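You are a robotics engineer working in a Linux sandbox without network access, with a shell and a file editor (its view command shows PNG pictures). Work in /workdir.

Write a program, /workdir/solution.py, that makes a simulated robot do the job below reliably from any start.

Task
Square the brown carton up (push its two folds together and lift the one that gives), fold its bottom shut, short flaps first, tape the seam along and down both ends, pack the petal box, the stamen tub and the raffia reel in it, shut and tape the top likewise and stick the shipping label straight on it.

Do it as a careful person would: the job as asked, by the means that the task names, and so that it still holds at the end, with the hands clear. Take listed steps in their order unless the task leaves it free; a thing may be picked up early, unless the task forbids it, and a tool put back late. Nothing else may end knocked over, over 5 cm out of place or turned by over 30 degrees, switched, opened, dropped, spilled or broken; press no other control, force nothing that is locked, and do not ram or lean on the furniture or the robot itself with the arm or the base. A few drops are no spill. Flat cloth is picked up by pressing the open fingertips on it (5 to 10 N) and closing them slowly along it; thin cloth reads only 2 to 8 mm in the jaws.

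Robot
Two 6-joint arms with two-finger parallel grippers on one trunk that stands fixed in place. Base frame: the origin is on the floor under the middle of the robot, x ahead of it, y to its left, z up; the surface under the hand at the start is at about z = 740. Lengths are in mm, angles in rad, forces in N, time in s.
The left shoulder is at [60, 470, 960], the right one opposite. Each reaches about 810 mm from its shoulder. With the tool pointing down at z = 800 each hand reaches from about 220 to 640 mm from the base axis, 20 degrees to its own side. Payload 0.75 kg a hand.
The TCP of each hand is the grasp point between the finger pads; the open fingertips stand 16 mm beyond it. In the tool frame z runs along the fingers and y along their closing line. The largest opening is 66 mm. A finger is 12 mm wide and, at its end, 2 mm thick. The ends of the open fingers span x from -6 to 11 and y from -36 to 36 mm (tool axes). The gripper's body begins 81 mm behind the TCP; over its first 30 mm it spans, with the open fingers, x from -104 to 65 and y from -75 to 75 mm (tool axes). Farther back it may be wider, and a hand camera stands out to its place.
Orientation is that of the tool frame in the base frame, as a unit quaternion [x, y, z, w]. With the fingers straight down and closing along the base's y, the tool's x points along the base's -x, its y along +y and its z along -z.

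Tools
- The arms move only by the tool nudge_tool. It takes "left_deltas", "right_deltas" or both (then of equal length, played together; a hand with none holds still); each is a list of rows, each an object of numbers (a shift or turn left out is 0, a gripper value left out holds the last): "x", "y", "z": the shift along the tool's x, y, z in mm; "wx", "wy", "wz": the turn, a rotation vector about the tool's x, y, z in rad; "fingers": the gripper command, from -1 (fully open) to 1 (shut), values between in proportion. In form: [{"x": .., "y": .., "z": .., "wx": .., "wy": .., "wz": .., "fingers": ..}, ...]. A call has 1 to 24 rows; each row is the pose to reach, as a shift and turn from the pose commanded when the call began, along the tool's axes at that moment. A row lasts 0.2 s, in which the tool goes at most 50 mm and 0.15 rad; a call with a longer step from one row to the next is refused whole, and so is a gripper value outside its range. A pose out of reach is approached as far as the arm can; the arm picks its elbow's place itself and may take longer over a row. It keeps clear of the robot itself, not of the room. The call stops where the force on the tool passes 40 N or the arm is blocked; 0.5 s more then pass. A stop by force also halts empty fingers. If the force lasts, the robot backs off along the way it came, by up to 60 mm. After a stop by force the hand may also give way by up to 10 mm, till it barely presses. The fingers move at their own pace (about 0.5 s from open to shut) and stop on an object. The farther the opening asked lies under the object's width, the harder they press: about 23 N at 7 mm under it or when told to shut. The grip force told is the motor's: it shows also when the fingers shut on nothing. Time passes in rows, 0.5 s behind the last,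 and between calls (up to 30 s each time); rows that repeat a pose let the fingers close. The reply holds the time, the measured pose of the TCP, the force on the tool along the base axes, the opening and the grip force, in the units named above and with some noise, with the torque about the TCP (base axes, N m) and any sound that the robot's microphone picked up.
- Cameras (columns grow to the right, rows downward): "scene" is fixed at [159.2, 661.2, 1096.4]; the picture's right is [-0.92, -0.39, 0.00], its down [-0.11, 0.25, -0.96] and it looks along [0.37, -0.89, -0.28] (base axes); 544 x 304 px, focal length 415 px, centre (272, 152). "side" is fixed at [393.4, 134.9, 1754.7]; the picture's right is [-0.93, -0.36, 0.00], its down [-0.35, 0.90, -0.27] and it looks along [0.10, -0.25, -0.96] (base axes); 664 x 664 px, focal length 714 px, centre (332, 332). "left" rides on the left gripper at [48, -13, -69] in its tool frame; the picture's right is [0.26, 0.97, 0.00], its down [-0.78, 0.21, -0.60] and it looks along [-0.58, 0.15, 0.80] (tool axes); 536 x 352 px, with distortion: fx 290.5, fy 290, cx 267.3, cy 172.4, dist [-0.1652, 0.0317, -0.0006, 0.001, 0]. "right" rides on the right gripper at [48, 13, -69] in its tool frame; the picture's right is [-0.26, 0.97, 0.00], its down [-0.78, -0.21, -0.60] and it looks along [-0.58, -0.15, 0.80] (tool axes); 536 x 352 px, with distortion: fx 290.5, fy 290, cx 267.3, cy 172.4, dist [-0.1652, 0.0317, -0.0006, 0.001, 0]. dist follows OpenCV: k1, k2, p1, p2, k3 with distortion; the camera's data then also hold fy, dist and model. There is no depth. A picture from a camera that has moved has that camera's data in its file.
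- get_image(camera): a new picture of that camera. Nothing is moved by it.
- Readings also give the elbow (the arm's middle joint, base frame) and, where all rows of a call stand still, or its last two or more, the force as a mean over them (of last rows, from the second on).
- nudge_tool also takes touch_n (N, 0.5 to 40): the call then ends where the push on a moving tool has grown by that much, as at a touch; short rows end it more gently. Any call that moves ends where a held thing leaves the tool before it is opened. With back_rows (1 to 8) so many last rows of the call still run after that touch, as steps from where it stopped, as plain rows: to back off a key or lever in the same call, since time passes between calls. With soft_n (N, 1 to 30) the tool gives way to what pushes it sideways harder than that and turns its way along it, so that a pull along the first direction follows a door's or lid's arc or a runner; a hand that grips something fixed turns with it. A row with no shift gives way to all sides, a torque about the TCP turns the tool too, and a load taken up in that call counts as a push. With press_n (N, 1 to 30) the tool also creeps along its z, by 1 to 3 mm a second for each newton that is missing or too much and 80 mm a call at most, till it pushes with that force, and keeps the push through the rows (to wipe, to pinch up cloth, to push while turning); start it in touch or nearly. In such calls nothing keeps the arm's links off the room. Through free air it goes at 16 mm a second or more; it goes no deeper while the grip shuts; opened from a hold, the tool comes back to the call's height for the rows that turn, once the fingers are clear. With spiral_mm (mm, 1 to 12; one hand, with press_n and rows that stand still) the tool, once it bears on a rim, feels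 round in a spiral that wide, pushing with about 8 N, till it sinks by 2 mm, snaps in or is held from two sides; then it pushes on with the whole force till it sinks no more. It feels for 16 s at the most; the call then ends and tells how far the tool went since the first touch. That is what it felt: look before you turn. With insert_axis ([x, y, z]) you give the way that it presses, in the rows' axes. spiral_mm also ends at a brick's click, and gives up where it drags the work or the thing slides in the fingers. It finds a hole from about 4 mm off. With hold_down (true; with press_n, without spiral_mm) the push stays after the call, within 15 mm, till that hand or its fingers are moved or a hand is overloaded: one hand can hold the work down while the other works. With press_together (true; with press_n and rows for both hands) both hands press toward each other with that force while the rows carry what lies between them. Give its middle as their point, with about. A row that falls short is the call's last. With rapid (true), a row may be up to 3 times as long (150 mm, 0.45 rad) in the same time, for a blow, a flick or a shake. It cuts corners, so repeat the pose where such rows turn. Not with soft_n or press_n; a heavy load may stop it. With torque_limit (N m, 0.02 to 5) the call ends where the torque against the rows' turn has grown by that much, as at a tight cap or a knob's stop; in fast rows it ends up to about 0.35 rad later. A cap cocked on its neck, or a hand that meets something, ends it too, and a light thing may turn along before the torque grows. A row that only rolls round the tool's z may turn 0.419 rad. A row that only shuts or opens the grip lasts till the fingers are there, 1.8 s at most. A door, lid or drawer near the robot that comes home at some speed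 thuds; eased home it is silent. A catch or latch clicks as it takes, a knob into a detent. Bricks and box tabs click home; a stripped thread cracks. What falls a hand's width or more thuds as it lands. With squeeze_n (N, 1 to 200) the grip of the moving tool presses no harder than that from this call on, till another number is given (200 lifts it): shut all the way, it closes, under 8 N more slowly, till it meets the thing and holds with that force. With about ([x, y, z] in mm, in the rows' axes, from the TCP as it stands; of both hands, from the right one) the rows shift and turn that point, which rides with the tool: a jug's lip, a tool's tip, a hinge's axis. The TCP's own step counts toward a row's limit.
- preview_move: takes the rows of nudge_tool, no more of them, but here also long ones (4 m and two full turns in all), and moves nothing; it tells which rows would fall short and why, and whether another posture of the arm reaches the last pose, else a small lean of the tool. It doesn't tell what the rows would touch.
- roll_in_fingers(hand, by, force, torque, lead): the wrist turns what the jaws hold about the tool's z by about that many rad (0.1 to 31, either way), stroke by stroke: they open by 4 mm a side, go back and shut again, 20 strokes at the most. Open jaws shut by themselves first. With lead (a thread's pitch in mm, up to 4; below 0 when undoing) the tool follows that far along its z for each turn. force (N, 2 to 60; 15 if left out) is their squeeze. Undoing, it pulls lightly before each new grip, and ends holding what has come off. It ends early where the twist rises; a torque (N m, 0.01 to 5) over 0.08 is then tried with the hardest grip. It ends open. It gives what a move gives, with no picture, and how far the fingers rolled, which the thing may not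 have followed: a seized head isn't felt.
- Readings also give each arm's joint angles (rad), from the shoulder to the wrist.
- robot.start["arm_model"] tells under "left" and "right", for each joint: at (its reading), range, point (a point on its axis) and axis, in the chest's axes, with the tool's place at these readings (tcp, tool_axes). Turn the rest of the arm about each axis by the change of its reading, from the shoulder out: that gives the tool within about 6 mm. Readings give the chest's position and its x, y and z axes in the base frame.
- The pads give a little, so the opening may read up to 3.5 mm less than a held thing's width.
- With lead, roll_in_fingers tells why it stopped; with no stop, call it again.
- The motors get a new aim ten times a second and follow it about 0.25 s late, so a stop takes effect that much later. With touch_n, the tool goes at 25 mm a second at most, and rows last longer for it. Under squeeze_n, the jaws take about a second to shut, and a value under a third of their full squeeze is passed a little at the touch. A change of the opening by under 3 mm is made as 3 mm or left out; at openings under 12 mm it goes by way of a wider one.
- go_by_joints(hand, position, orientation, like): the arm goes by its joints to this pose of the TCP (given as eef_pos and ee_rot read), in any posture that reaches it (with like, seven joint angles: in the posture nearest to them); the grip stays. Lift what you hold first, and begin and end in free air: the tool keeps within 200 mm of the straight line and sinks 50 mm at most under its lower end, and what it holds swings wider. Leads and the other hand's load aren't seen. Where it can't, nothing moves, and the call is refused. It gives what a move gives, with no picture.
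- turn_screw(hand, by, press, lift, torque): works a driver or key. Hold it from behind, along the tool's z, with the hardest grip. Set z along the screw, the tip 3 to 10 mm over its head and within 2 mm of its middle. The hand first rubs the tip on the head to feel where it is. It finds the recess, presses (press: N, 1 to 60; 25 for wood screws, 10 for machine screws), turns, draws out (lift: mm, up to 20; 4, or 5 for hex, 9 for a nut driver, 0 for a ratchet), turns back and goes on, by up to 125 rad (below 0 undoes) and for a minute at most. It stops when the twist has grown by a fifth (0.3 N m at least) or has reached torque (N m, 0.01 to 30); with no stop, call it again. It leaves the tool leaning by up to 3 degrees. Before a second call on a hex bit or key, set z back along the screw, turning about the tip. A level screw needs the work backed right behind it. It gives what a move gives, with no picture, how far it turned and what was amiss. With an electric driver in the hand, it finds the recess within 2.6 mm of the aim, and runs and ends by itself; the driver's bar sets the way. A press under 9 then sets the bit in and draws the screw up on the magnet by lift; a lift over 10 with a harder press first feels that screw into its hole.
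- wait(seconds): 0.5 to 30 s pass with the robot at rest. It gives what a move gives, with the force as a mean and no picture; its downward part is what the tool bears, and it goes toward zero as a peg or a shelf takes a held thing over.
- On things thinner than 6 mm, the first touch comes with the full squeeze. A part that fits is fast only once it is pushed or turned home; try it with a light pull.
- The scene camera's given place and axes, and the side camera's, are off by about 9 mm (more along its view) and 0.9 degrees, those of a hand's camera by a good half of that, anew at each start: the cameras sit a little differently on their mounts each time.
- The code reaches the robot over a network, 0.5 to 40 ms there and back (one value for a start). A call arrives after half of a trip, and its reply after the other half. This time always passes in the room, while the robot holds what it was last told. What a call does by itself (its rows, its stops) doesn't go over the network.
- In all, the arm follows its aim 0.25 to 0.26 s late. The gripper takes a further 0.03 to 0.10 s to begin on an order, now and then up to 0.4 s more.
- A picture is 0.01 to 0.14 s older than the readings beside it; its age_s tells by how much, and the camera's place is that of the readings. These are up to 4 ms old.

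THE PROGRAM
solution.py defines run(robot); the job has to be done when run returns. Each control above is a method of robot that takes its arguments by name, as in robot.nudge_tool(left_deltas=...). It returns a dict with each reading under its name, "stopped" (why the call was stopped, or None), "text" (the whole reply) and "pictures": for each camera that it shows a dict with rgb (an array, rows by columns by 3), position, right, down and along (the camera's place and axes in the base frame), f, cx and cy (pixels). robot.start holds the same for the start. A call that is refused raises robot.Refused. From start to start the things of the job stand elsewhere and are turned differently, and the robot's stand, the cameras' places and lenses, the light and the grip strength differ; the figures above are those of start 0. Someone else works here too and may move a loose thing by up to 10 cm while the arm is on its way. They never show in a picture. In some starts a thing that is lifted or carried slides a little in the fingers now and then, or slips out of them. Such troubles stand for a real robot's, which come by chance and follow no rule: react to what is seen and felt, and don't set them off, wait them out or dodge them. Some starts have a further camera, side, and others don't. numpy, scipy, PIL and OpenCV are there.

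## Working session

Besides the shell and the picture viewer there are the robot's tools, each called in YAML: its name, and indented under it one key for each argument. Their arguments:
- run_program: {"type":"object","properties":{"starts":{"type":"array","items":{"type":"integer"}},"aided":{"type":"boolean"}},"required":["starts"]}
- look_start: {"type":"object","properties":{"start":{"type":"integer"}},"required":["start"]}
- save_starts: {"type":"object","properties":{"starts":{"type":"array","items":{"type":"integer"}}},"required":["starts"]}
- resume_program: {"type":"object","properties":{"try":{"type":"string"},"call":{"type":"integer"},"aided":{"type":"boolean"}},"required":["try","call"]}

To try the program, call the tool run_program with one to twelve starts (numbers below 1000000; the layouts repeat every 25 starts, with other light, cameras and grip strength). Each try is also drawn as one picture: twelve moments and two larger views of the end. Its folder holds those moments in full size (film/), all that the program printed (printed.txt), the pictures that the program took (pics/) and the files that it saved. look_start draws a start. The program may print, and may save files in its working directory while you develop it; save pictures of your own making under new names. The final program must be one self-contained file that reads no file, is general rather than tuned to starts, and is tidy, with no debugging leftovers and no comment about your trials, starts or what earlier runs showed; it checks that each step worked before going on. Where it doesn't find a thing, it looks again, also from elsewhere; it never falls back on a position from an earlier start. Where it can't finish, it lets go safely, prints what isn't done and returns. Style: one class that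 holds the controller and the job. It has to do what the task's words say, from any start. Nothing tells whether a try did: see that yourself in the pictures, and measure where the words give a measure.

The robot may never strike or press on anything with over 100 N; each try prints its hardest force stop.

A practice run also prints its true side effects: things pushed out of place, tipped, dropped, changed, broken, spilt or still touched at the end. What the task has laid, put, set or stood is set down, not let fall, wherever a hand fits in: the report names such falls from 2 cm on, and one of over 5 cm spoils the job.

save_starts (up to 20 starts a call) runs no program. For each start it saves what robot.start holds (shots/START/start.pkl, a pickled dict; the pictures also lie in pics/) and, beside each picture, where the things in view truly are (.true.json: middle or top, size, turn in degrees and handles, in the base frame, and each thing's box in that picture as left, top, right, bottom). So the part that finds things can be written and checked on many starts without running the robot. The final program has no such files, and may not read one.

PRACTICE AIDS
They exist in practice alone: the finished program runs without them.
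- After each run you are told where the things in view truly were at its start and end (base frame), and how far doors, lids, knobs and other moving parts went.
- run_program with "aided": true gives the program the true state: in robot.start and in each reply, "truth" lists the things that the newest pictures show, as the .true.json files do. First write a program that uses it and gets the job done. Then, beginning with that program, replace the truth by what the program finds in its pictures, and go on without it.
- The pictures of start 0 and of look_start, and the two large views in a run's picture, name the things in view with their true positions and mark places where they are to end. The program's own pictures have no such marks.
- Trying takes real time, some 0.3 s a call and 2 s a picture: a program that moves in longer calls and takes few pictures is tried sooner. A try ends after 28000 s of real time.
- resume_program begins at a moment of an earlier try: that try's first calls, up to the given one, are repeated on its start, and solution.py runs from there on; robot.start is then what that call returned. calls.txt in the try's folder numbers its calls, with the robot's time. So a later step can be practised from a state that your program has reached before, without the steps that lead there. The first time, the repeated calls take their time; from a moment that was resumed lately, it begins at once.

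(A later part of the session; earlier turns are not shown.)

run_program:
  starts: [200,202,204,205,208,209,210,211,212,215,217,219]
  aided: true

```text
start 200: the program ran to its end; ended at 1115 s after 1005 calls; force stops 0; side effects: carton back top is still touched; carton right top is still touched; picture: runs/123_start200/film.png
truly, at the start (base frame, mm): brown carton middle [514.0, -193.0, 742.0], turned -102.0 degrees; petal box middle [454.0, 122.0, 760.0], turned -87.0 degrees; brown carton inside top [471.0, -183.0, 828.0], turned -102.0 degrees; stamen tub middle [498.0, 229.0, 769.0], turned -86.0 degrees; raffia reel middle [535.0, 112.0, 765.0], turned -92.0 degrees; shipping label middle [615.0, 104.0, 815.0], turned -88.0 degrees; brown carton front bottom flap middle [422.0, -173.0, 742.0], turned to 0.0 degrees (shut 90.0, open 0.0); brown carton left bottom flap middle [434.0, -140.0, 749.0], turned to 0.0 degrees (shut 90.0, open 0.0); brown carton back bottom flap middle [387.0, -339.0, 752.0], turned to 0.0 degrees (shut 90.0, open 0.0); brown carton left wall middle [522.0, -159.0, 749.0], turned to 2.0 degrees (shut 90.0, open 0.0); brown carton back wall middle [478.0, -359.0, 752.0], turned to 178.0 degrees (shut 90.0, open 0.0); label feeder middle [641.0, 105.0, 777.0], turned -88.0 degrees; brown carton left top flap middle [610.0, -178.0, 749.0], turned to 0.0 degrees (shut 90.0, open 0.0); brown carton front top flap middle [606.0, -213.0, 742.0], turned to 0.0 degrees (shut 90.0, open 0.0); brown carton back top flap middle [570.0, -379.0, 752.0], turned to 0.0 degrees (shut 90.0, open 0.0)
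truly, at the end (base frame, mm): brown carton middle [419.0, -215.0, 792.0], turned 157.0 degrees; petal box middle [431.0, -123.0, 767.0], turned -22.0 degrees; brown carton inside top [453.0, -135.0, 748.0], turned 157.0 degrees; shipping label middle [615.0, 104.0, 815.0], turned -88.0 degrees; brown carton right top flap middle [381.0, -105.0, 838.0], turned to 91.7 degrees (shut 90.0, open 0.0); brown carton left top flap middle [526.0, -166.0, 840.0], turned to 88.8 degrees (shut 90.0, open 0.0); brown carton right wall middle [342.0, -88.0, 792.0], turned to 90.6 degrees (shut 90.0, open 0.0); brown carton back top flap middle [473.0, -93.0, 858.0], turned to 69.5 degrees (shut 90.0, open 0.0); brown carton front top flap middle [419.0, -214.0, 886.0], turned to 1.2 degrees (shut 90.0, open 0.0); brown carton left wall middle [566.0, -183.0, 792.0], turned to 90.6 degrees (shut 90.0, open 0.0); brown carton right bottom flap middle [381.0, -105.0, 745.0], turned to 89.7 degrees (shut 90.0, open 0.0); brown carton back wall middle [488.0, -56.0, 792.0], turned to 89.4 degrees (shut 90.0, open 0.0); brown carton back bottom flap middle [472.0, -96.0, 742.0], turned to 90.0 degrees (shut 90.0, open 0.0); brown carton front bottom flap middle [436.0, -175.0, 742.0], turned to 89.9 degrees (shut 90.0, open 0.0); label feeder middle [641.0, 105.0, 777.0], turned -88.0 degrees; carton leaflet middle [869.0, -212.0, 873.0], turned -99.0 degrees
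truly, parts that move: brown carton front bottom flap turns from 90 (shut) to 0 (open) degrees: 0 at the start, -1.3 to 90.3 on the way, 89.9 at the end; brown carton left bottom flap turns from 90 (shut) to 0 (open) degrees: 0 at the start, 0 to 103.8 on the way, 89.7 at the end; brown carton back bottom flap turns from 90 (shut) to 0 (open) degrees: 0 at the start, -8.9 to 90.3 on the way, 90 at the end; brown carton left wall turns from 90 (shut) to 0 (open) degrees: 2 at the start, 2 to 135 on the way, 90.6 at the end; brown carton back wall turns from 90 (shut) to 0 (open) degrees: 178 at the start, 45 to 178 on the way, 89.4 at the end; brown carton left top flap turns from 90 (shut) to 0 (open) degrees: 0 at the start, 0 to 99.5 on the way, 88.8 at the end; brown carton front top flap turns from 90 (shut) to 0 (open) degrees: 0 at the start, -5 to 2.1 on the way, 1.2 at the end; brown carton back top flap turns from 90 (shut) to 0 (open) degrees: 0 at the start, -4.2 to 69.5 on the way, 69.5 at the end

start 202: the program ran to its end; ended at 1531 s after 1409 calls; force stops 0; side effects: none; picture: runs/123_start202/film.png
truly, at the start (base frame, mm): brown carton middle [435.0, -215.0, 742.0], turned -90.0 degrees; petal box middle [303.0, 22.0, 760.0], turned 111.0 degrees; brown carton inside top [390.0, -215.0, 828.0], turned -90.0 degrees; stamen tub middle [425.0, 115.0, 769.0], turned -90.0 degrees; raffia reel middle [425.0, 15.0, 765.0], turned -90.0 degrees; shipping label middle [549.0, 55.0, 815.0], turned -90.0 degrees; label feeder middle [575.0, 55.0, 777.0], turned -90.0 degrees; brown carton left bottom flap middle [345.0, -180.0, 749.0], turned to 0.0 degrees (shut 90.0, open 0.0); brown carton front bottom flap middle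 [341.0, -215.0, 742.0], turned to 0.0 degrees (shut 90.0, open 0.0); brown carton left wall middle [435.0, -180.0, 749.0], turned to 2.0 degrees (shut 90.0, open 0.0); brown carton back bottom flap middle [341.0, -385.0, 752.0], turned to 0.0 degrees (shut 90.0, open 0.0); brown carton back wall middle [435.0, -385.0, 752.0], turned to 178.0 degrees (shut 90.0, open 0.0); brown carton left top flap middle [525.0, -180.0, 749.0], turned to 0.0 degrees (shut 90.0, open 0.0); brown carton front top flap middle [529.0, -215.0, 742.0], turned to 0.0 degrees (shut 90.0, open 0.0); brown carton back top flap middle [529.0, -385.0, 752.0], turned to 0.0 degrees (shut 90.0, open 0.0)
truly, at the end (base frame, mm): brown carton middle [442.0, -51.0, 792.0], turned -21.0 degrees; shipping label middle [416.0, -85.0, 845.0], turned -111.0 degrees; red tape gun middle [459.0, -622.0, 769.0], turned 0.0 degrees
truly, parts that move: brown carton left bottom flap turns from 90 (shut) to 0 (open) degrees: 0 at the start, 0 to 100.5 on the way, 89.7 at the end; brown carton front bottom flap turns from 90 (shut) to 0 (open) degrees: 0 at the start, -3.7 to 90.3 on the way, 90 at the end; brown carton left wall turns from 90 (shut) to 0 (open) degrees: 2 at the start, 2 to 135 on the way, 89.7 at the end; brown carton back bottom flap turns from 90 (shut) to 0 (open) degrees: 0 at the start, -7.7 to 90.3 on the way, 90 at the end; brown carton back wall turns from 90 (shut) to 0 (open) degrees: 178 at the start, 45 to 178 on the way, 90.3 at the end; brown carton left top flap turns from 90 (shut) to 0 (open) degrees: 0 at the start, 0 to 101 on the way, 90 at the end; brown carton front top flap turns from 90 (shut) to 0 (open) degrees: 0 at the start, -3.9 to 90.3 on the way, 90.3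 at the end; brown carton back top flap turns from 90 (shut) to 0 (open) degrees: 0 at the start, -4.1 to 90.3 on the way, 90.1 at the end

start 204: the program ran to its end; ended at 1411 s after 1301 calls; force stops 0; side effects: parcel label is still touched; picture: runs/123_start204/film.png
truly, at the start (base frame, mm): brown carton middle [481.0, -191.0, 742.0], turned -87.0 degrees; petal box middle [329.0, 209.0, 760.0], turned -116.0 degrees; brown carton inside top [436.0, -193.0, 828.0], turned -87.0 degrees; stamen tub middle [429.0, 209.0, 769.0], turned -80.0 degrees; raffia reel middle [428.0, 103.0, 765.0], turned -81.0 degrees; shipping label middle [535.0, 132.0, 815.0], turned -56.0 degrees; brown carton left bottom flap middle [389.0, -160.0, 749.0], turned to 0.0 degrees (shut 90.0, open 0.0); brown carton front bottom flap middle [387.0, -195.0, 742.0], turned to 0.0 degrees (shut 90.0, open 0.0); brown carton left wall middle [479.0, -156.0, 749.0], turned to 2.0 degrees (shut 90.0, open 0.0); brown carton back bottom flap middle [395.0, -365.0, 752.0], turned to 0.0 degrees (shut 90.0, open 0.0); label feeder middle [557.0, 146.0, 777.0], turned -56.0 degrees; brown carton back wall middle [489.0, -361.0, 752.0], turned to 178.0 degrees (shut 90.0, open 0.0); brown carton left top flap middle [569.0, -151.0, 749.0], turned to 0.0 degrees (shut 90.0, open 0.0); brown carton front top flap middle [575.0, -186.0, 742.0], turned to 0.0 degrees (shut 90.0, open 0.0); brown carton back top flap middle [583.0, -356.0, 752.0], turned to 0.0 degrees (shut 90.0, open 0.0); red tape gun middle [470.0, -572.0, 769.0], turned -23.0 degrees
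truly, at the end (base frame, mm): brown carton middle [456.0, -54.0, 792.0], turned -21.0 degrees; shipping label middle [486.0, 43.0, 1045.0], turned 34.0 degrees; brown carton front top flap middle [440.0, -95.0, 843.0], turned to 90.3 degrees (shut 90.0, open 0.0); label feeder middle [522.0, 134.0, 777.0], turned -61.0 degrees; brown carton left top flap middle [350.0, -107.0, 839.0], turned to 90.0 degrees (shut 90.0, open 0.0); brown carton right top flap middle [498.0, -163.0, 839.0], turned to 90.0 degrees (shut 90.0, open 0.0); brown carton back top flap middle [408.0, -176.0, 843.0], turned to 90.3 degrees (shut 90.0, open 0.0); brown carton left wall middle [310.0, -92.0, 792.0], turned to 90.4 degrees (shut 90.0, open 0.0); brown carton right wall middle [538.0, -179.0, 792.0], turned to 90.4 degrees (shut 90.0, open 0.0); red tape gun middle [468.0, -570.0, 769.0], turned -22.0 degrees; brown carton back wall middle [392.0, -216.0, 792.0], turned to 89.6 degrees (shut 90.0, open 0.0); brown carton back bottom flap middle [408.0, -176.0, 742.0], turned to 90.0 degrees (shut 90.0, open 0.0)
truly, parts that move: brown carton left bottom flap turns from 90 (shut) to 0 (open) degrees: 0 at the start, 0 to 104 on the way, 89.7 at the end; brown carton front bottom flap turns from 90 (shut) to 0 (open) degrees: 0 at the start, -3.6 to 90.3 on the way, 90 at the end; brown carton left wall turns from 90 (shut) to 0 (open) degrees: 2 at the start, 2 to 135 on the way, 90.4 at the end; brown carton back bottom flap turns from 90 (shut) to 0 (open) degrees: 0 at the start, -6.7 to 90.3 on the way, 90 at the end; brown carton back wall turns from 90 (shut) to 0 (open) degrees: 178 at the start, 45 to 178 on the way, 89.6 at the end; brown carton left top flap turns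 from 90 (shut) to 0 (open) degrees: 0 at the start, 0 to 100.9 on the way, 90 at the end; brown carton front top flap turns from 90 (shut) to 0 (open) degrees: 0 at the start, -4.3 to 90.3 on the way, 90.3 at the end; brown carton back top flap turns from 90 (shut) to 0 (open) degrees: 0 at the start, -3.7 to 90.3 on the way, 90.3 at the end
Trying again because an arm was stopped on its way.
Trying again because the label is not to be found.

start 205: the program ran to its end; ended at 763 s after 681 calls; force stops 1, the hardest at 41 N; side effects: carton back bottom is still touched; carton front bottom is still touched; picture: runs/123_start205/film.png
truly, at the start (base frame, mm): brown carton middle [434.0, -282.0, 742.0], turned -63.0 degrees; petal box middle [373.0, 84.0, 760.0], turned -75.0 degrees; brown carton inside top [395.0, -302.0, 828.0], turned -63.0 degrees; stamen tub middle [506.0, 104.0, 769.0], turned -87.0 degrees; raffia reel middle [495.0, 5.0, 765.0], turned -96.0 degrees; shipping label middle [590.0, 54.0, 815.0], turned -89.0 degrees; brown carton left bottom flap middle [338.0, -291.0, 749.0], turned to 0.0 degrees (shut 90.0, open 0.0); brown carton front bottom flap middle [351.0, -324.0, 742.0], turned to 0.0 degrees (shut 90.0, open 0.0); brown carton left wall middle [419.0, -250.0, 749.0], turned to 2.0 degrees (shut 90.0, open 0.0); brown carton left top flap middle [499.0, -210.0, 749.0], turned to 0.0 degrees (shut 90.0, open 0.0); brown carton front top flap middle [518.0, -240.0, 742.0], turned to 0.0 degrees (shut 90.0, open 0.0); brown carton back bottom flap middle [427.0, -476.0, 752.0], turned to 0.0 degrees (shut 90.0, open 0.0); brown carton back wall middle [511.0, -434.0, 752.0], turned to 178.0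 degrees (shut 90.0, open 0.0); brown carton back top flap middle [595.0, -391.0, 752.0], turned to 0.0 degrees (shut 90.0, open 0.0); brown carton right top flap middle [607.0, -424.0, 745.0], turned to -0.0 degrees (shut 90.0, open 0.0)
truly, at the end (base frame, mm): brown carton middle [395.0, -61.0, 876.0], turned 150.0 degrees; petal box middle [379.0, 91.0, 760.0], turned 0.0 degrees; brown carton inside top [353.0, -136.0, 921.0], turned 150.0 degrees; stamen tub middle [506.0, 104.0, 769.0], turned -87.0 degrees; raffia reel middle [461.0, 171.0, 765.0], turned -146.0 degrees; shipping label middle [590.0, 54.0, 815.0], turned -89.0 degrees; brown carton right bottom flap middle [287.0, -97.0, 923.0], turned to 90.0 degrees (shut 90.0, open 0.0); brown carton front bottom flap middle [374.0, -98.0, 927.0], turned to 90.3 degrees (shut 90.0, open 0.0); brown carton back bottom flap middle [336.0, -177.0, 927.0], turned to 90.3 degrees (shut 90.0, open 0.0); brown carton right wall middle [249.0, -78.0, 876.0], turned to 91.8 degrees (shut 90.0, open 0.0); red tape gun middle [517.0, -627.0, 769.0], turned -13.0 degrees; brown carton right top flap middle [249.0, -78.0, 786.0], turned to 0.6 degrees (shut 90.0, open 0.0); brown carton front top flap middle [396.0, -60.0, 783.0], turned to -1.2 degrees (shut 90.0, open 0.0); brown carton left top flap middle [461.0, -198.0, 786.0], turned to -0.0 degrees (shut 90.0, open 0.0); label feeder middle [616.0, 55.0, 777.0], turned -89.0 degrees
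truly, parts that move: brown carton left bottom flap turns from 90 (shut) to 0 (open) degrees: 0 at the start, 0 to 94.5 on the way, 90 at the end; brown carton front bottom flap turns from 90 (shut) to 0 (open) degrees: 0 at the start, -5.7 to 90.3 on the way, 90.3 at the end; brown carton left wall turns from 90 (shut) to 0 (open) degrees: 2 at the start, 2 to 135 on the way, 91.8 at the end; brown carton left top flap turns from 90 (shut) to 0 (open) degrees: 0 at the start, -0.1 to 0 on the way, -0 at the end; brown carton front top flap turns from 90 (shut) to 0 (open) degrees: 0 at the start, -2.6 to 4.2 on the way, -1.2 at the end; brown carton back bottom flap turns from 90 (shut) to 0 (open) degrees: 0 at the start, -21.3 to 90.3 on the way, 90.3 at the end; brown carton back wall turns from 90 (shut) to 0 (open) degrees: 178 at the start, 45 to 178 on the way, 88.2 at the end; brown carton back top flap turns from 90 (shut) to 0 (open) degrees: 0 at the start, -1.1 to 3.8 on the way, 3.2 at the end
Trying again because an arm was stopped on its way.

start 208: the program ran to its end; ended at 1242 s after 1128 calls; force stops 0; side effects: none; picture: runs/123_start208/film.png
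truly, at the start (base frame, mm): brown carton middle [395.0, -196.0, 742.0], turned -91.0 degrees; petal box middle [301.0, 76.0, 760.0], turned -77.0 degrees; brown carton inside top [351.0, -195.0, 828.0], turned -91.0 degrees; stamen tub middle [408.0, 181.0, 769.0], turned -94.0 degrees; raffia reel middle [400.0, 84.0, 765.0], turned -88.0 degrees; shipping label middle [535.0, 146.0, 815.0], turned -112.0 degrees; label feeder middle [559.0, 136.0, 777.0], turned -112.0 degrees; brown carton front bottom flap middle [301.0, -194.0, 742.0], turned to 0.0 degrees (shut 90.0, open 0.0); brown carton left bottom flap middle [306.0, -159.0, 749.0], turned to 0.0 degrees (shut 90.0, open 0.0); brown carton left wall middle [396.0, -161.0, 749.0], turned to 2.0 degrees (shut 90.0, open 0.0); brown carton back bottom flap middle [299.0, -364.0, 752.0], turned to 0.0 degrees (shut 90.0, open 0.0); brown carton back wall middle [392.0, -366.0, 752.0], turned to 178.0 degrees (shut 90.0, open 0.0); brown carton left top flap middle [486.0, -162.0, 749.0], turned to 0.0 degrees (shut 90.0, open 0.0); brown carton front top flap middle [489.0, -197.0, 742.0], turned to 0.0 degrees (shut 90.0, open 0.0); brown carton back top flap middle [486.0, -367.0, 752.0], turned to 0.0 degrees (shut 90.0, open 0.0)
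truly, at the end (base frame, mm): brown carton middle [447.0, -50.0, 792.0], turned -19.0 degrees; shipping label middle [415.0, -86.0, 845.0], turned -108.0 degrees; red tape gun middle [455.0, -608.0, 769.0], turned -22.0 degrees
truly, parts that move: brown carton front bottom flap turns from 90 (shut) to 0 (open) degrees: 0 at the start, -2.9 to 90.3 on the way, 90 at the end; brown carton left bottom flap turns from 90 (shut) to 0 (open) degrees: 0 at the start, 0 to 102 on the way, 89.7 at the end; brown carton left wall turns from 90 (shut) to 0 (open) degrees: 2 at the start, 2 to 135 on the way, 90.1 at the end; brown carton back bottom flap turns from 90 (shut) to 0 (open) degrees: 0 at the start, -8.3 to 90.3 on the way, 90 at the end; brown carton back wall turns from 90 (shut) to 0 (open) degrees: 178 at the start, 45 to 178 on the way, 89.9 at the end; brown carton left top flap turns from 90 (shut) to 0 (open) degrees: 0 at the start, 0 to 100.9 on the way, 90 at the end; brown carton front top flap turns from 90 (shut) to 0 (open) degrees: 0 at the start, -4.1 to 90.3 on the way, 90.3 at the end; brown carton back top flap turns from 90 (shut) to 0 (open) degrees: 0 at the start, -4 to 90.3 on the way, 90.1 at the end

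start 209: the program ran to its end; ended at 960 s after 867 calls; force stops 0; side effects: none; picture: runs/123_start209/film.png
truly, at the start (base frame, mm): brown carton middle [433.0, -36.0, 742.0], turned -104.0 degrees; petal box middle [319.0, 286.0, 760.0], turned -106.0 degrees; brown carton inside top [390.0, -25.0, 828.0], turned -104.0 degrees; stamen tub middle [453.0, 343.0, 769.0], turned -90.0 degrees; raffia reel middle [442.0, 235.0, 765.0], turned -84.0 degrees; shipping label middle [560.0, 308.0, 815.0], turned -118.0 degrees; brown carton front bottom flap middle [342.0, -14.0, 742.0], turned to 0.0 degrees (shut 90.0, open 0.0); brown carton back bottom flap middle [302.0, -179.0, 752.0], turned to 0.0 degrees (shut 90.0, open 0.0); brown carton left bottom flap middle [354.0, 19.0, 749.0], turned to 0.0 degrees (shut 90.0, open 0.0); brown carton back wall middle [393.0, -201.0, 752.0], turned to 178.0 degrees (shut 90.0, open 0.0); brown carton left wall middle [441.0, -2.0, 749.0], turned to 2.0 degrees (shut 90.0, open 0.0); brown carton front top flap middle [524.0, -58.0, 742.0], turned to 0.0 degrees (shut 90.0, open 0.0); brown carton left top flap middle [529.0, -23.0, 749.0], turned to 0.0 degrees (shut 90.0, open 0.0); brown carton back top flap middle [484.0, -223.0, 752.0], turned to 0.0 degrees (shut 90.0, open 0.0); label feeder middle [583.0, 296.0, 777.0], turned -118.0 degrees
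truly, at the end (base frame, mm): brown carton middle [398.0, -256.0, 792.0], turned -180.0 degrees; petal box middle [369.0, -41.0, 760.0], turned 12.0 degrees; brown carton inside top [398.0, -169.0, 748.0], turned -180.0 degrees; stamen tub middle [463.0, -205.0, 776.0], turned -127.0 degrees; raffia reel middle [472.0, -136.0, 773.0], turned -57.0 degrees; shipping label middle [560.0, 308.0, 815.0], turned -118.0 degrees; brown carton back top flap middle [395.0, -83.0, 886.0], turned to 0.2 degrees (shut 90.0, open 0.0); brown carton right top flap middle [275.0, -169.0, 882.0], turned to 0.9 degrees (shut 90.0, open 0.0); brown carton back wall middle [395.0, -82.0, 792.0], turned to 91.0 degrees (shut 90.0, open 0.0); brown carton right wall middle [274.0, -169.0, 792.0], turned to 89.0 degrees (shut 90.0, open 0.0); brown carton front top flap middle [398.0, -256.0, 886.0], turned to 0.3 degrees (shut 90.0, open 0.0); brown carton right bottom flap middle [318.0, -169.0, 745.0], turned to 89.8 degrees (shut 90.0, open 0.0); brown carton back bottom flap middle [395.0, -126.0, 742.0], turned to 90.0 degrees (shut 90.0, open 0.0); brown carton left top flap middle [518.0, -169.0, 882.0], turned to 0.2 degrees (shut 90.0, open 0.0); brown carton front bottom flap middle [398.0, -213.0, 742.0], turned to 90.1 degrees (shut 90.0, open 0.0); brown carton left wall middle [518.0, -169.0, 792.0], turned to 89.0 degrees (shut 90.0, open 0.0)
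truly, parts that move: brown carton front bottom flap turns from 90 (shut) to 0 (open) degrees: 0 at the start, -2.2 to 90.3 on the way, 90.1 at the end; brown carton back bottom flap turns from 90 (shut) to 0 (open) degrees: 0 at the start, -14.2 to 90.3 on the way, 90 at the end; brown carton left bottom flap turns from 90 (shut) to 0 (open) degrees: 0 at the start, 0 to 95.7 on the way, 89.8 at the end; brown carton back wall turns from 90 (shut) to 0 (open) degrees: 178 at the start, 45 to 178 on the way, 91 at the end; brown carton left wall turns from 90 (shut) to 0 (open) degrees: 2 at the start, 2 to 135 on the way, 89 at the end; brown carton front top flap turns from 90 (shut) to 0 (open) degrees: 0 at the start, -0.8 to 4 on the way, 0.3 at the end; brown carton left top flap turns from 90 (shut) to 0 (open) degrees: 0 at the start, -1.8 to 0.2 on the way, 0.2 at the end; brown carton back top flap turns from 90 (shut) to 0 (open) degrees: 0 at the start, -3.4 to 2.1 on the way, 0.2 at the end
Trying again because an arm was stopped on its way.
Trying again because the goods are out of reach.
Trying again because the goods are out of reach.

start 210: the program ran to its end; ended at 353 s after 345 calls; force stops 0; side effects: carton right bottom is still touched; carton front bottom is still touched; picture: runs/123_start210/film.png
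truly, at the start (base frame, mm): brown carton middle [485.0, -115.0, 742.0], turned -90.0 degrees; petal box middle [375.0, 160.0, 760.0], turned -90.0 degrees; brown carton inside top [440.0, -115.0, 828.0], turned -90.0 degrees; stamen tub middle [475.0, 215.0, 769.0], turned -90.0 degrees; raffia reel middle [475.0, 115.0, 765.0], turned -90.0 degrees; shipping label middle [599.0, 155.0, 815.0], turned -90.0 degrees; brown carton left bottom flap middle [395.0, -80.0, 749.0], turned to 0.0 degrees (shut 90.0, open 0.0); brown carton front bottom flap middle [391.0, -115.0, 742.0], turned to 0.0 degrees (shut 90.0, open 0.0); label feeder middle [625.0, 155.0, 777.0], turned -90.0 degrees; brown carton left wall middle [485.0, -80.0, 749.0], turned to 2.0 degrees (shut 90.0, open 0.0); brown carton back bottom flap middle [391.0, -285.0, 752.0], turned to 0.0 degrees (shut 90.0, open 0.0); brown carton right bottom flap middle [395.0, -320.0, 745.0], turned to -0.0 degrees (shut 90.0, open 0.0); brown carton back wall middle [485.0, -285.0, 752.0], turned to 178.0 degrees (shut 90.0, open 0.0); brown carton left top flap middle [575.0, -80.0, 749.0], turned to 0.0 degrees (shut 90.0, open 0.0); brown carton right wall middle [485.0, -320.0, 745.0], turned to 2.0 degrees (shut 90.0, open 0.0); brown carton front top flap middle [579.0, -115.0, 742.0], turned to 0.0 degrees (shut 90.0, open 0.0)
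truly, at the end (base frame, mm): brown carton middle [453.0, -64.0, 876.0], turned 156.0 degrees; petal box middle [375.0, 160.0, 760.0], turned -90.0 degrees; brown carton inside top [417.0, -143.0, 921.0], turned 156.0 degrees; stamen tub middle [475.0, 215.0, 769.0], turned -90.0 degrees; raffia reel middle [423.0, 272.0, 765.0], turned -90.0 degrees; shipping label middle [599.0, 155.0, 815.0], turned -90.0 degrees; brown carton left bottom flap middle [489.0, -176.0, 925.0], turned to 88.2 degrees (shut 90.0, open 0.0); brown carton right bottom flap middle [346.0, -110.0, 922.0], turned to 90.9 degrees (shut 90.0, open 0.0); brown carton right wall middle [307.0, -93.0, 876.0], turned to 90.6 degrees (shut 90.0, open 0.0); brown carton front bottom flap middle [436.0, -101.0, 943.0], turned to 68.5 degrees (shut 90.0, open 0.0); brown carton left wall middle [529.0, -194.0, 876.0], turned to 90.6 degrees (shut 90.0, open 0.0); brown carton back bottom flap middle [383.0, -222.0, 970.0], turned to 0.9 degrees (shut 90.0, open 0.0); brown carton back wall middle [383.0, -223.0, 876.0], turned to 89.4 degrees (shut 90.0, open 0.0); brown carton right top flap middle [307.0, -93.0, 786.0], turned to -0.0 degrees (shut 90.0, open 0.0); brown carton left top flap middle [529.0, -194.0, 787.0], turned to 0.0 degrees (shut 90.0, open 0.0); brown carton front top flap middle [453.0, -64.0, 783.0], turned to 0.2 degrees (shut 90.0, open 0.0)
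truly, parts that move: brown carton left bottom flap turns from 90 (shut) to 0 (open) degrees: 0 at the start, 0 to 104.6 on the way, 88.2 at the end; brown carton front bottom flap turns from 90 (shut) to 0 (open) degrees: 0 at the start, -2.7 to 68.5 on the way, 68.5 at the end; brown carton left wall turns from 90 (shut) to 0 (open) degrees: 2 at the start, 2 to 135 on the way, 90.6 at the end; brown carton back bottom flap turns from 90 (shut) to 0 (open) degrees: 0 at the start, -8.6 to 2.4 on the way, 0.9 at the end; brown carton right bottom flap turns from 90 (shut) to 0 (open) degrees: -0 at the start, -0 to 99.6 on the way, 90.9 at the end; brown carton back wall turns from 90 (shut) to 0 (open) degrees: 178 at the start, 45 to 178 on the way, 89.4 at the end; brown carton left top flap turns from 90 (shut) to 0 (open) degrees: 0 at the start, 0 to 0 on the way, 0 at the end; brown carton right wall turns from 90 (shut) to 0 (open) degrees: 2 at the start, 2 to 135 on the way, 90.6 at the end
Trying again because an arm was stopped on its way.

start 211: the program ran to its end; ended at 1383 s after 1233 calls; force stops 0; side effects: none; picture: runs/123_start211/film.png
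truly, at the start (base frame, mm): petal box middle [415.0, 263.0, 760.0], turned 158.0 degrees; brown carton inside top [472.0, -53.0, 828.0], turned -86.0 degrees; stamen tub middle [525.0, 265.0, 769.0], turned -90.0 degrees; raffia reel middle [496.0, 138.0, 765.0], turned -93.0 degrees; shipping label middle [622.0, 204.0, 815.0], turned -103.0 degrees; brown carton left bottom flap middle [424.0, -21.0, 749.0], turned to 0.0 degrees (shut 90.0, open 0.0); brown carton front bottom flap middle [423.0, -56.0, 742.0], turned to 0.0 degrees (shut 90.0, open 0.0); brown carton back bottom flap middle [434.0, -226.0, 752.0], turned to 0.0 degrees (shut 90.0, open 0.0); label feeder middle [647.0, 198.0, 777.0], turned -103.0 degrees; brown carton right bottom flap middle [441.0, -260.0, 745.0], turned to -0.0 degrees (shut 90.0, open 0.0); brown carton left wall middle [514.0, -15.0, 749.0], turned to 2.0 degrees (shut 90.0, open 0.0); brown carton back wall middle [528.0, -219.0, 752.0], turned to 178.0 degrees (shut 90.0, open 0.0)
truly, at the end (base frame, mm): brown carton middle [487.0, -56.0, 792.0], turned -20.0 degrees; shipping label middle [454.0, -93.0, 845.0], turned -110.0 degrees
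truly, parts that move: brown carton left bottom flap turns from 90 (shut) to 0 (open) degrees: 0 at the start, 0 to 103.9 on the way, 89.7 at the end; brown carton front bottom flap turns from 90 (shut) to 0 (open) degrees: 0 at the start, -3 to 90.3 on the way, 90 at the end; brown carton back bottom flap turns from 90 (shut) to 0 (open) degrees: 0 at the start, -7.3 to 90.3 on the way, 90 at the end; brown carton right bottom flap turns from 90 (shut) to 0 (open) degrees: -0 at the start, -0 to 102.9 on the way, 89.7 at the end; brown carton left wall turns from 90 (shut) to 0 (open) degrees: 2 at the start, 2 to 135 on the way, 89.9 at the end; brown carton back wall turns from 90 (shut) to 0 (open) degrees: 178 at the start, 45 to 178 on the way, 90.1 at the end; brown carton right wall turns from 90 (shut) to 0 (open) degrees: 2 at the start, 2 to 135 on the way, 89.9 at the end; brown carton back top flap turns from 90 (shut) to 0 (open) degrees: 0 at the start, -3.8 to 90.3 on the way, 90.1 at the end

start 212: the program ran to its end; ended at 1454 s after 1312 calls; force stops 1, the hardest at 40 N; side effects: none; picture: runs/123_start212/film.png
truly, at the start (base frame, mm): brown carton middle [476.0, -81.0, 742.0], turned -79.0 degrees; petal box middle [322.0, 149.0, 760.0], turned 53.0 degrees; brown carton inside top [433.0, -90.0, 828.0], turned -79.0 degrees; stamen tub middle [442.0, 265.0, 769.0], turned -89.0 degrees; raffia reel middle [455.0, 192.0, 765.0], turned -85.0 degrees; shipping label middle [553.0, 159.0, 815.0], turned -100.0 degrees; brown carton left bottom flap middle [381.0, -64.0, 749.0], turned to 0.0 degrees (shut 90.0, open 0.0); brown carton front bottom flap middle [384.0, -100.0, 742.0], turned to 0.0 degrees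 (shut 90.0, open 0.0); brown carton back bottom flap middle [418.0, -266.0, 752.0], turned to 0.0 degrees (shut 90.0, open 0.0); brown carton left wall middle [469.0, -47.0, 749.0], turned to 2.0 degrees (shut 90.0, open 0.0); label feeder middle [578.0, 155.0, 777.0], turned -100.0 degrees; brown carton back wall middle [510.0, -248.0, 752.0], turned to 178.0 degrees (shut 90.0, open 0.0); brown carton left top flap middle [557.0, -29.0, 749.0], turned to 0.0 degrees (shut 90.0, open 0.0)
truly, at the end (base frame, mm): brown carton middle [448.0, -51.0, 792.0], turned -19.0 degrees; shipping label middle [418.0, -85.0, 845.0], turned -109.0 degrees; red tape gun middle [465.0, -516.0, 769.0], turned 4.0 degrees
truly, parts that move: brown carton left bottom flap turns from 90 (shut) to 0 (open) degrees: 0 at the start, 0 to 101.6 on the way, 89.7 at the end; brown carton front bottom flap turns from 90 (shut) to 0 (open) degrees: 0 at the start, -3.3 to 90.3 on the way, 90 at the end; brown carton back bottom flap turns from 90 (shut) to 0 (open) degrees: 0 at the start, -8.9 to 90.3 on the way, 90 at the end; brown carton left wall turns from 90 (shut) to 0 (open) degrees: 2 at the start, 2 to 135 on the way, 89.4 at the end; brown carton back wall turns from 90 (shut) to 0 (open) degrees: 178 at the start, 45 to 178 on the way, 90.6 at the end; brown carton left top flap turns from 90 (shut) to 0 (open) degrees: 0 at the start, 0 to 96.8 on the way, 90 at the end; brown carton back top flap turns from 90 (shut) to 0 (open) degrees: 0 at the start, -3.6 to 90.3 on the way, 90.1 at the end; brown carton front top flap turns from 90 (shut) to 0 (open) degrees: 0 at the start, -3.9 to 90.3 on the way, 90.3 at the end
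Trying again because an arm was stopped on its way.

start 215: the program ran to its end; ended at 462 s after 444 calls; force stops 0; side effects: carton right bottom is still touched; carton front bottom is still touched; picture: runs/123_start215/film.png
truly, at the start (base frame, mm): brown carton middle [500.0, -205.0, 742.0], turned -105.0 degrees; petal box middle [368.0, 118.0, 760.0], turned 111.0 degrees; brown carton inside top [457.0, -193.0, 828.0], turned -105.0 degrees; stamen tub middle [462.0, 167.0, 769.0], turned -88.0 degrees; raffia reel middle [485.0, 92.0, 765.0], turned -95.0 degrees; shipping label middle [630.0, 144.0, 815.0], turned -109.0 degrees; brown carton front bottom flap middle [410.0, -180.0, 742.0], turned to 0.0 degrees (shut 90.0, open 0.0); brown carton back bottom flap middle [365.0, -344.0, 752.0], turned to 0.0 degrees (shut 90.0, open 0.0); brown carton left bottom flap middle [423.0, -147.0, 749.0], turned to 0.0 degrees (shut 90.0, open 0.0); brown carton right bottom flap middle [359.0, -379.0, 745.0], turned to -0.0 degrees (shut 90.0, open 0.0); brown carton back wall middle [455.0, -369.0, 752.0], turned to 178.0 degrees (shut 90.0, open 0.0); brown carton left wall middle [509.0, -171.0, 749.0], turned to 2.0 degrees (shut 90.0, open 0.0); brown carton front top flap middle [591.0, -229.0, 742.0], turned to 0.0 degrees (shut 90.0, open 0.0); brown carton left top flap middle [596.0, -195.0, 749.0], turned to 0.0 degrees (shut 90.0, open 0.0); brown carton back top flap middle [546.0, -393.0, 752.0], turned to 0.0 degrees (shut 90.0, open 0.0)
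truly, at the end (base frame, mm): brown carton middle [409.0, -48.0, 883.0], turned 153.0 degrees; petal box middle [368.0, 118.0, 760.0], turned 111.0 degrees; brown carton inside top [372.0, -126.0, 927.0], turned 153.0 degrees; stamen tub middle [462.0, 167.0, 769.0], turned -88.0 degrees; raffia reel middle [526.0, 212.0, 765.0], turned -19.0 degrees; shipping label middle [630.0, 144.0, 815.0], turned -109.0 degrees; brown carton right bottom flap middle [302.0, -91.0, 935.0], turned to 88.4 degrees (shut 90.0, open 0.0); brown carton left bottom flap middle [442.0, -161.0, 926.0], turned to 88.8 degrees (shut 90.0, open 0.0); brown carton front bottom flap middle [394.0, -86.0, 948.0], turned to 70.7 degrees (shut 90.0, open 0.0); brown carton right wall middle [261.0, -70.0, 890.0], turned to 89.5 degrees (shut 90.0, open 0.0); brown carton left wall middle [478.0, -180.0, 876.0], turned to 89.5 degrees (shut 90.0, open 0.0); brown carton back bottom flap middle [335.0, -205.0, 977.0], turned to 0.1 degrees (shut 90.0, open 0.0); brown carton back wall middle [330.0, -202.0, 883.0], turned to 90.5 degrees (shut 90.0, open 0.0); brown carton right top flap middle [256.0, -68.0, 800.0], turned to 0.0 degrees (shut 90.0, open 0.0); brown carton front top flap middle [404.0, -46.0, 789.0], turned to 1.2 degrees (shut 90.0, open 0.0); label feeder middle [654.0, 136.0, 777.0], turned -109.0 degrees
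truly, parts that move: brown carton front bottom flap turns from 90 (shut) to 0 (open) degrees: 0 at the start, -3.4 to 70.7 on the way, 70.7 at the end; brown carton back bottom flap turns from 90 (shut) to 0 (open) degrees: 0 at the start, -9.1 to 3.1 on the way, 0.1 at the end; brown carton left bottom flap turns from 90 (shut) to 0 (open) degrees: 0 at the start, 0 to 102.7 on the way, 88.8 at the end; brown carton right bottom flap turns from 90 (shut) to 0 (open) degrees: -0 at the start, -0 to 107.8 on the way, 88.4 at the end; brown carton back wall turns from 90 (shut) to 0 (open) degrees: 178 at the start, 45 to 178 on the way, 90.5 at the end; brown carton left wall turns from 90 (shut) to 0 (open) degrees: 2 at the start, 2 to 135 on the way, 89.5 at the end; brown carton front top flap turns from 90 (shut) to 0 (open) degrees: 0 at the start, 0 to 1.9 on the way, 1.2 at the end; brown carton left top flap turns from 90 (shut) to 0 (open) degrees: 0 at the start, 0 to 0 on the way, 0 at the end
Trying again because an arm was stopped on its way.
Trying again because an arm was stopped on its way.
Trying again because an arm was stopped on its way.

start 217: the program ran to its end; ended at 1443 s after 1315 calls; force stops 0; side effects: none; picture: runs/123_start217/film.png
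truly, at the start (base frame, mm): brown carton middle [507.0, -146.0, 742.0], turned -96.0 degrees; petal box middle [370.0, 206.0, 760.0], turned 87.0 degrees; brown carton inside top [462.0, -141.0, 828.0], turned -96.0 degrees; stamen tub middle [475.0, 244.0, 769.0], turned -120.0 degrees; raffia reel middle [468.0, 142.0, 765.0], turned -73.0 degrees; shipping label middle [573.0, 155.0, 815.0], turned -77.0 degrees; brown carton back bottom flap middle [397.0, -306.0, 752.0], turned to 0.0 degrees (shut 90.0, open 0.0); brown carton front bottom flap middle [413.0, -137.0, 742.0], turned to 0.0 degrees (shut 90.0, open 0.0); brown carton left bottom flap middle [421.0, -102.0, 749.0], turned to 0.0 degrees (shut 90.0, open 0.0); brown carton back wall middle [490.0, -315.0, 752.0], turned to 178.0 degrees (shut 90.0, open 0.0); brown carton left wall middle [510.0, -111.0, 749.0], turned to 2.0 degrees (shut 90.0, open 0.0); brown carton back top flap middle [584.0, -324.0, 752.0], turned to 0.0 degrees (shut 90.0, open 0.0); brown carton front top flap middle [600.0, -155.0, 742.0], turned to 0.0 degrees (shut 90.0, open 0.0); brown carton left top flap middle [600.0, -120.0, 749.0], turned to 0.0 degrees (shut 90.0, open 0.0); carton leaflet middle [775.0, -152.0, 873.0], turned -96.0 degrees
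truly, at the end (base frame, mm): brown carton middle [451.0, -48.0, 792.0], turned -19.0 degrees; shipping label middle [418.0, -87.0, 845.0], turned -109.0 degrees; red tape gun middle [537.0, -583.0, 769.0], turned 1.0 degrees
truly, parts that move: brown carton back bottom flap turns from 90 (shut) to 0 (open) degrees: 0 at the start, -7.4 to 90.3 on the way, 90 at the end; brown carton front bottom flap turns from 90 (shut) to 0 (open) degrees: 0 at the start, -3.7 to 90.3 on the way, 90 at the end; brown carton left bottom flap turns from 90 (shut) to 0 (open) degrees: 0 at the start, 0 to 101.2 on the way, 89.7 at the end; brown carton back wall turns from 90 (shut) to 0 (open) degrees: 178 at the start, 45 to 178 on the way, 90.5 at the end; brown carton left wall turns from 90 (shut) to 0 (open) degrees: 2 at the start, 2 to 135 on the way, 89.5 at the end; brown carton back top flap turns from 90 (shut) to 0 (open) degrees: 0 at the start, -5.1 to 90.3 on the way, 90.1 at the end; brown carton front top flap turns from 90 (shut) to 0 (open) degrees: 0 at the start, -4.4 to 90.3 on the way, 90.3 at the end; brown carton left top flap turns from 90 (shut) to 0 (open) degrees: 0 at the start, 0 to 102.1 on the way, 90 at the end
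Trying again because an arm was stopped on its way.

start 219: the program ran to its end; ended at 1402 s after 1229 calls; force stops 0; side effects: none; picture: runs/123_start219/film.png
truly, at the start (base frame, mm): brown carton middle [385.0, -165.0, 742.0], turned -90.0 degrees; petal box middle [304.0, 60.0, 760.0], turned 82.0 degrees; brown carton inside top [340.0, -165.0, 828.0], turned -90.0 degrees; stamen tub middle [375.0, 165.0, 769.0], turned -90.0 degrees; raffia reel middle [375.0, 65.0, 765.0], turned -90.0 degrees; shipping label middle [499.0, 105.0, 815.0], turned -90.0 degrees; label feeder middle [525.0, 105.0, 777.0], turned -90.0 degrees; brown carton left bottom flap middle [295.0, -130.0, 749.0], turned to 0.0 degrees (shut 90.0, open 0.0); brown carton front bottom flap middle [291.0, -165.0, 742.0], turned to 0.0 degrees (shut 90.0, open 0.0); brown carton left wall middle [385.0, -130.0, 749.0], turned to 2.0 degrees (shut 90.0, open 0.0); brown carton back bottom flap middle [291.0, -335.0, 752.0], turned to 0.0 degrees (shut 90.0, open 0.0); brown carton left top flap middle [475.0, -130.0, 749.0], turned to 0.0 degrees (shut 90.0, open 0.0); brown carton back wall middle [385.0, -335.0, 752.0], turned to 178.0 degrees (shut 90.0, open 0.0); brown carton front top flap middle [479.0, -165.0, 742.0], turned to 0.0 degrees (shut 90.0, open 0.0); brown carton back top flap middle [479.0, -335.0, 752.0], turned to 0.0 degrees (shut 90.0, open 0.0)
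truly, at the end (base frame, mm): brown carton middle [446.0, -50.0, 792.0], turned -19.0 degrees; shipping label middle [418.0, -85.0, 845.0], turned -111.0 degrees; red tape gun middle [410.0, -572.0, 769.0], turned 1.0 degrees
truly, parts that move: brown carton left bottom flap turns from 90 (shut) to 0 (open) degrees: 0 at the start, 0 to 104.4 on the way, 89.7 at the end; brown carton front bottom flap turns from 90 (shut) to 0 (open) degrees: 0 at the start, -4 to 90.3 on the way, 90 at the end; brown carton left wall turns from 90 (shut) to 0 (open) degrees: 2 at the start, 2 to 135 on the way, 89.1 at the end; brown carton back bottom flap turns from 90 (shut) to 0 (open) degrees: 0 at the start, -7.7 to 90.3 on the way, 90 at the end; brown carton left top flap turns from 90 (shut) to 0 (open) degrees: 0 at the start, 0 to 98.8 on the way, 90 at the end; brown carton back wall turns from 90 (shut) to 0 (open) degrees: 178 at the start, 45 to 178 on the way, 90.9 at the end; brown carton front top flap turns from 90 (shut) to 0 (open) degrees: 0 at the start, -4 to 90.3 on the way, 90.3 at the end; brown carton back top flap turns from 90 (shut) to 0 (open) degrees: 0 at the start, -3.7 to 90.3 on the way, 90.1 at the end
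```

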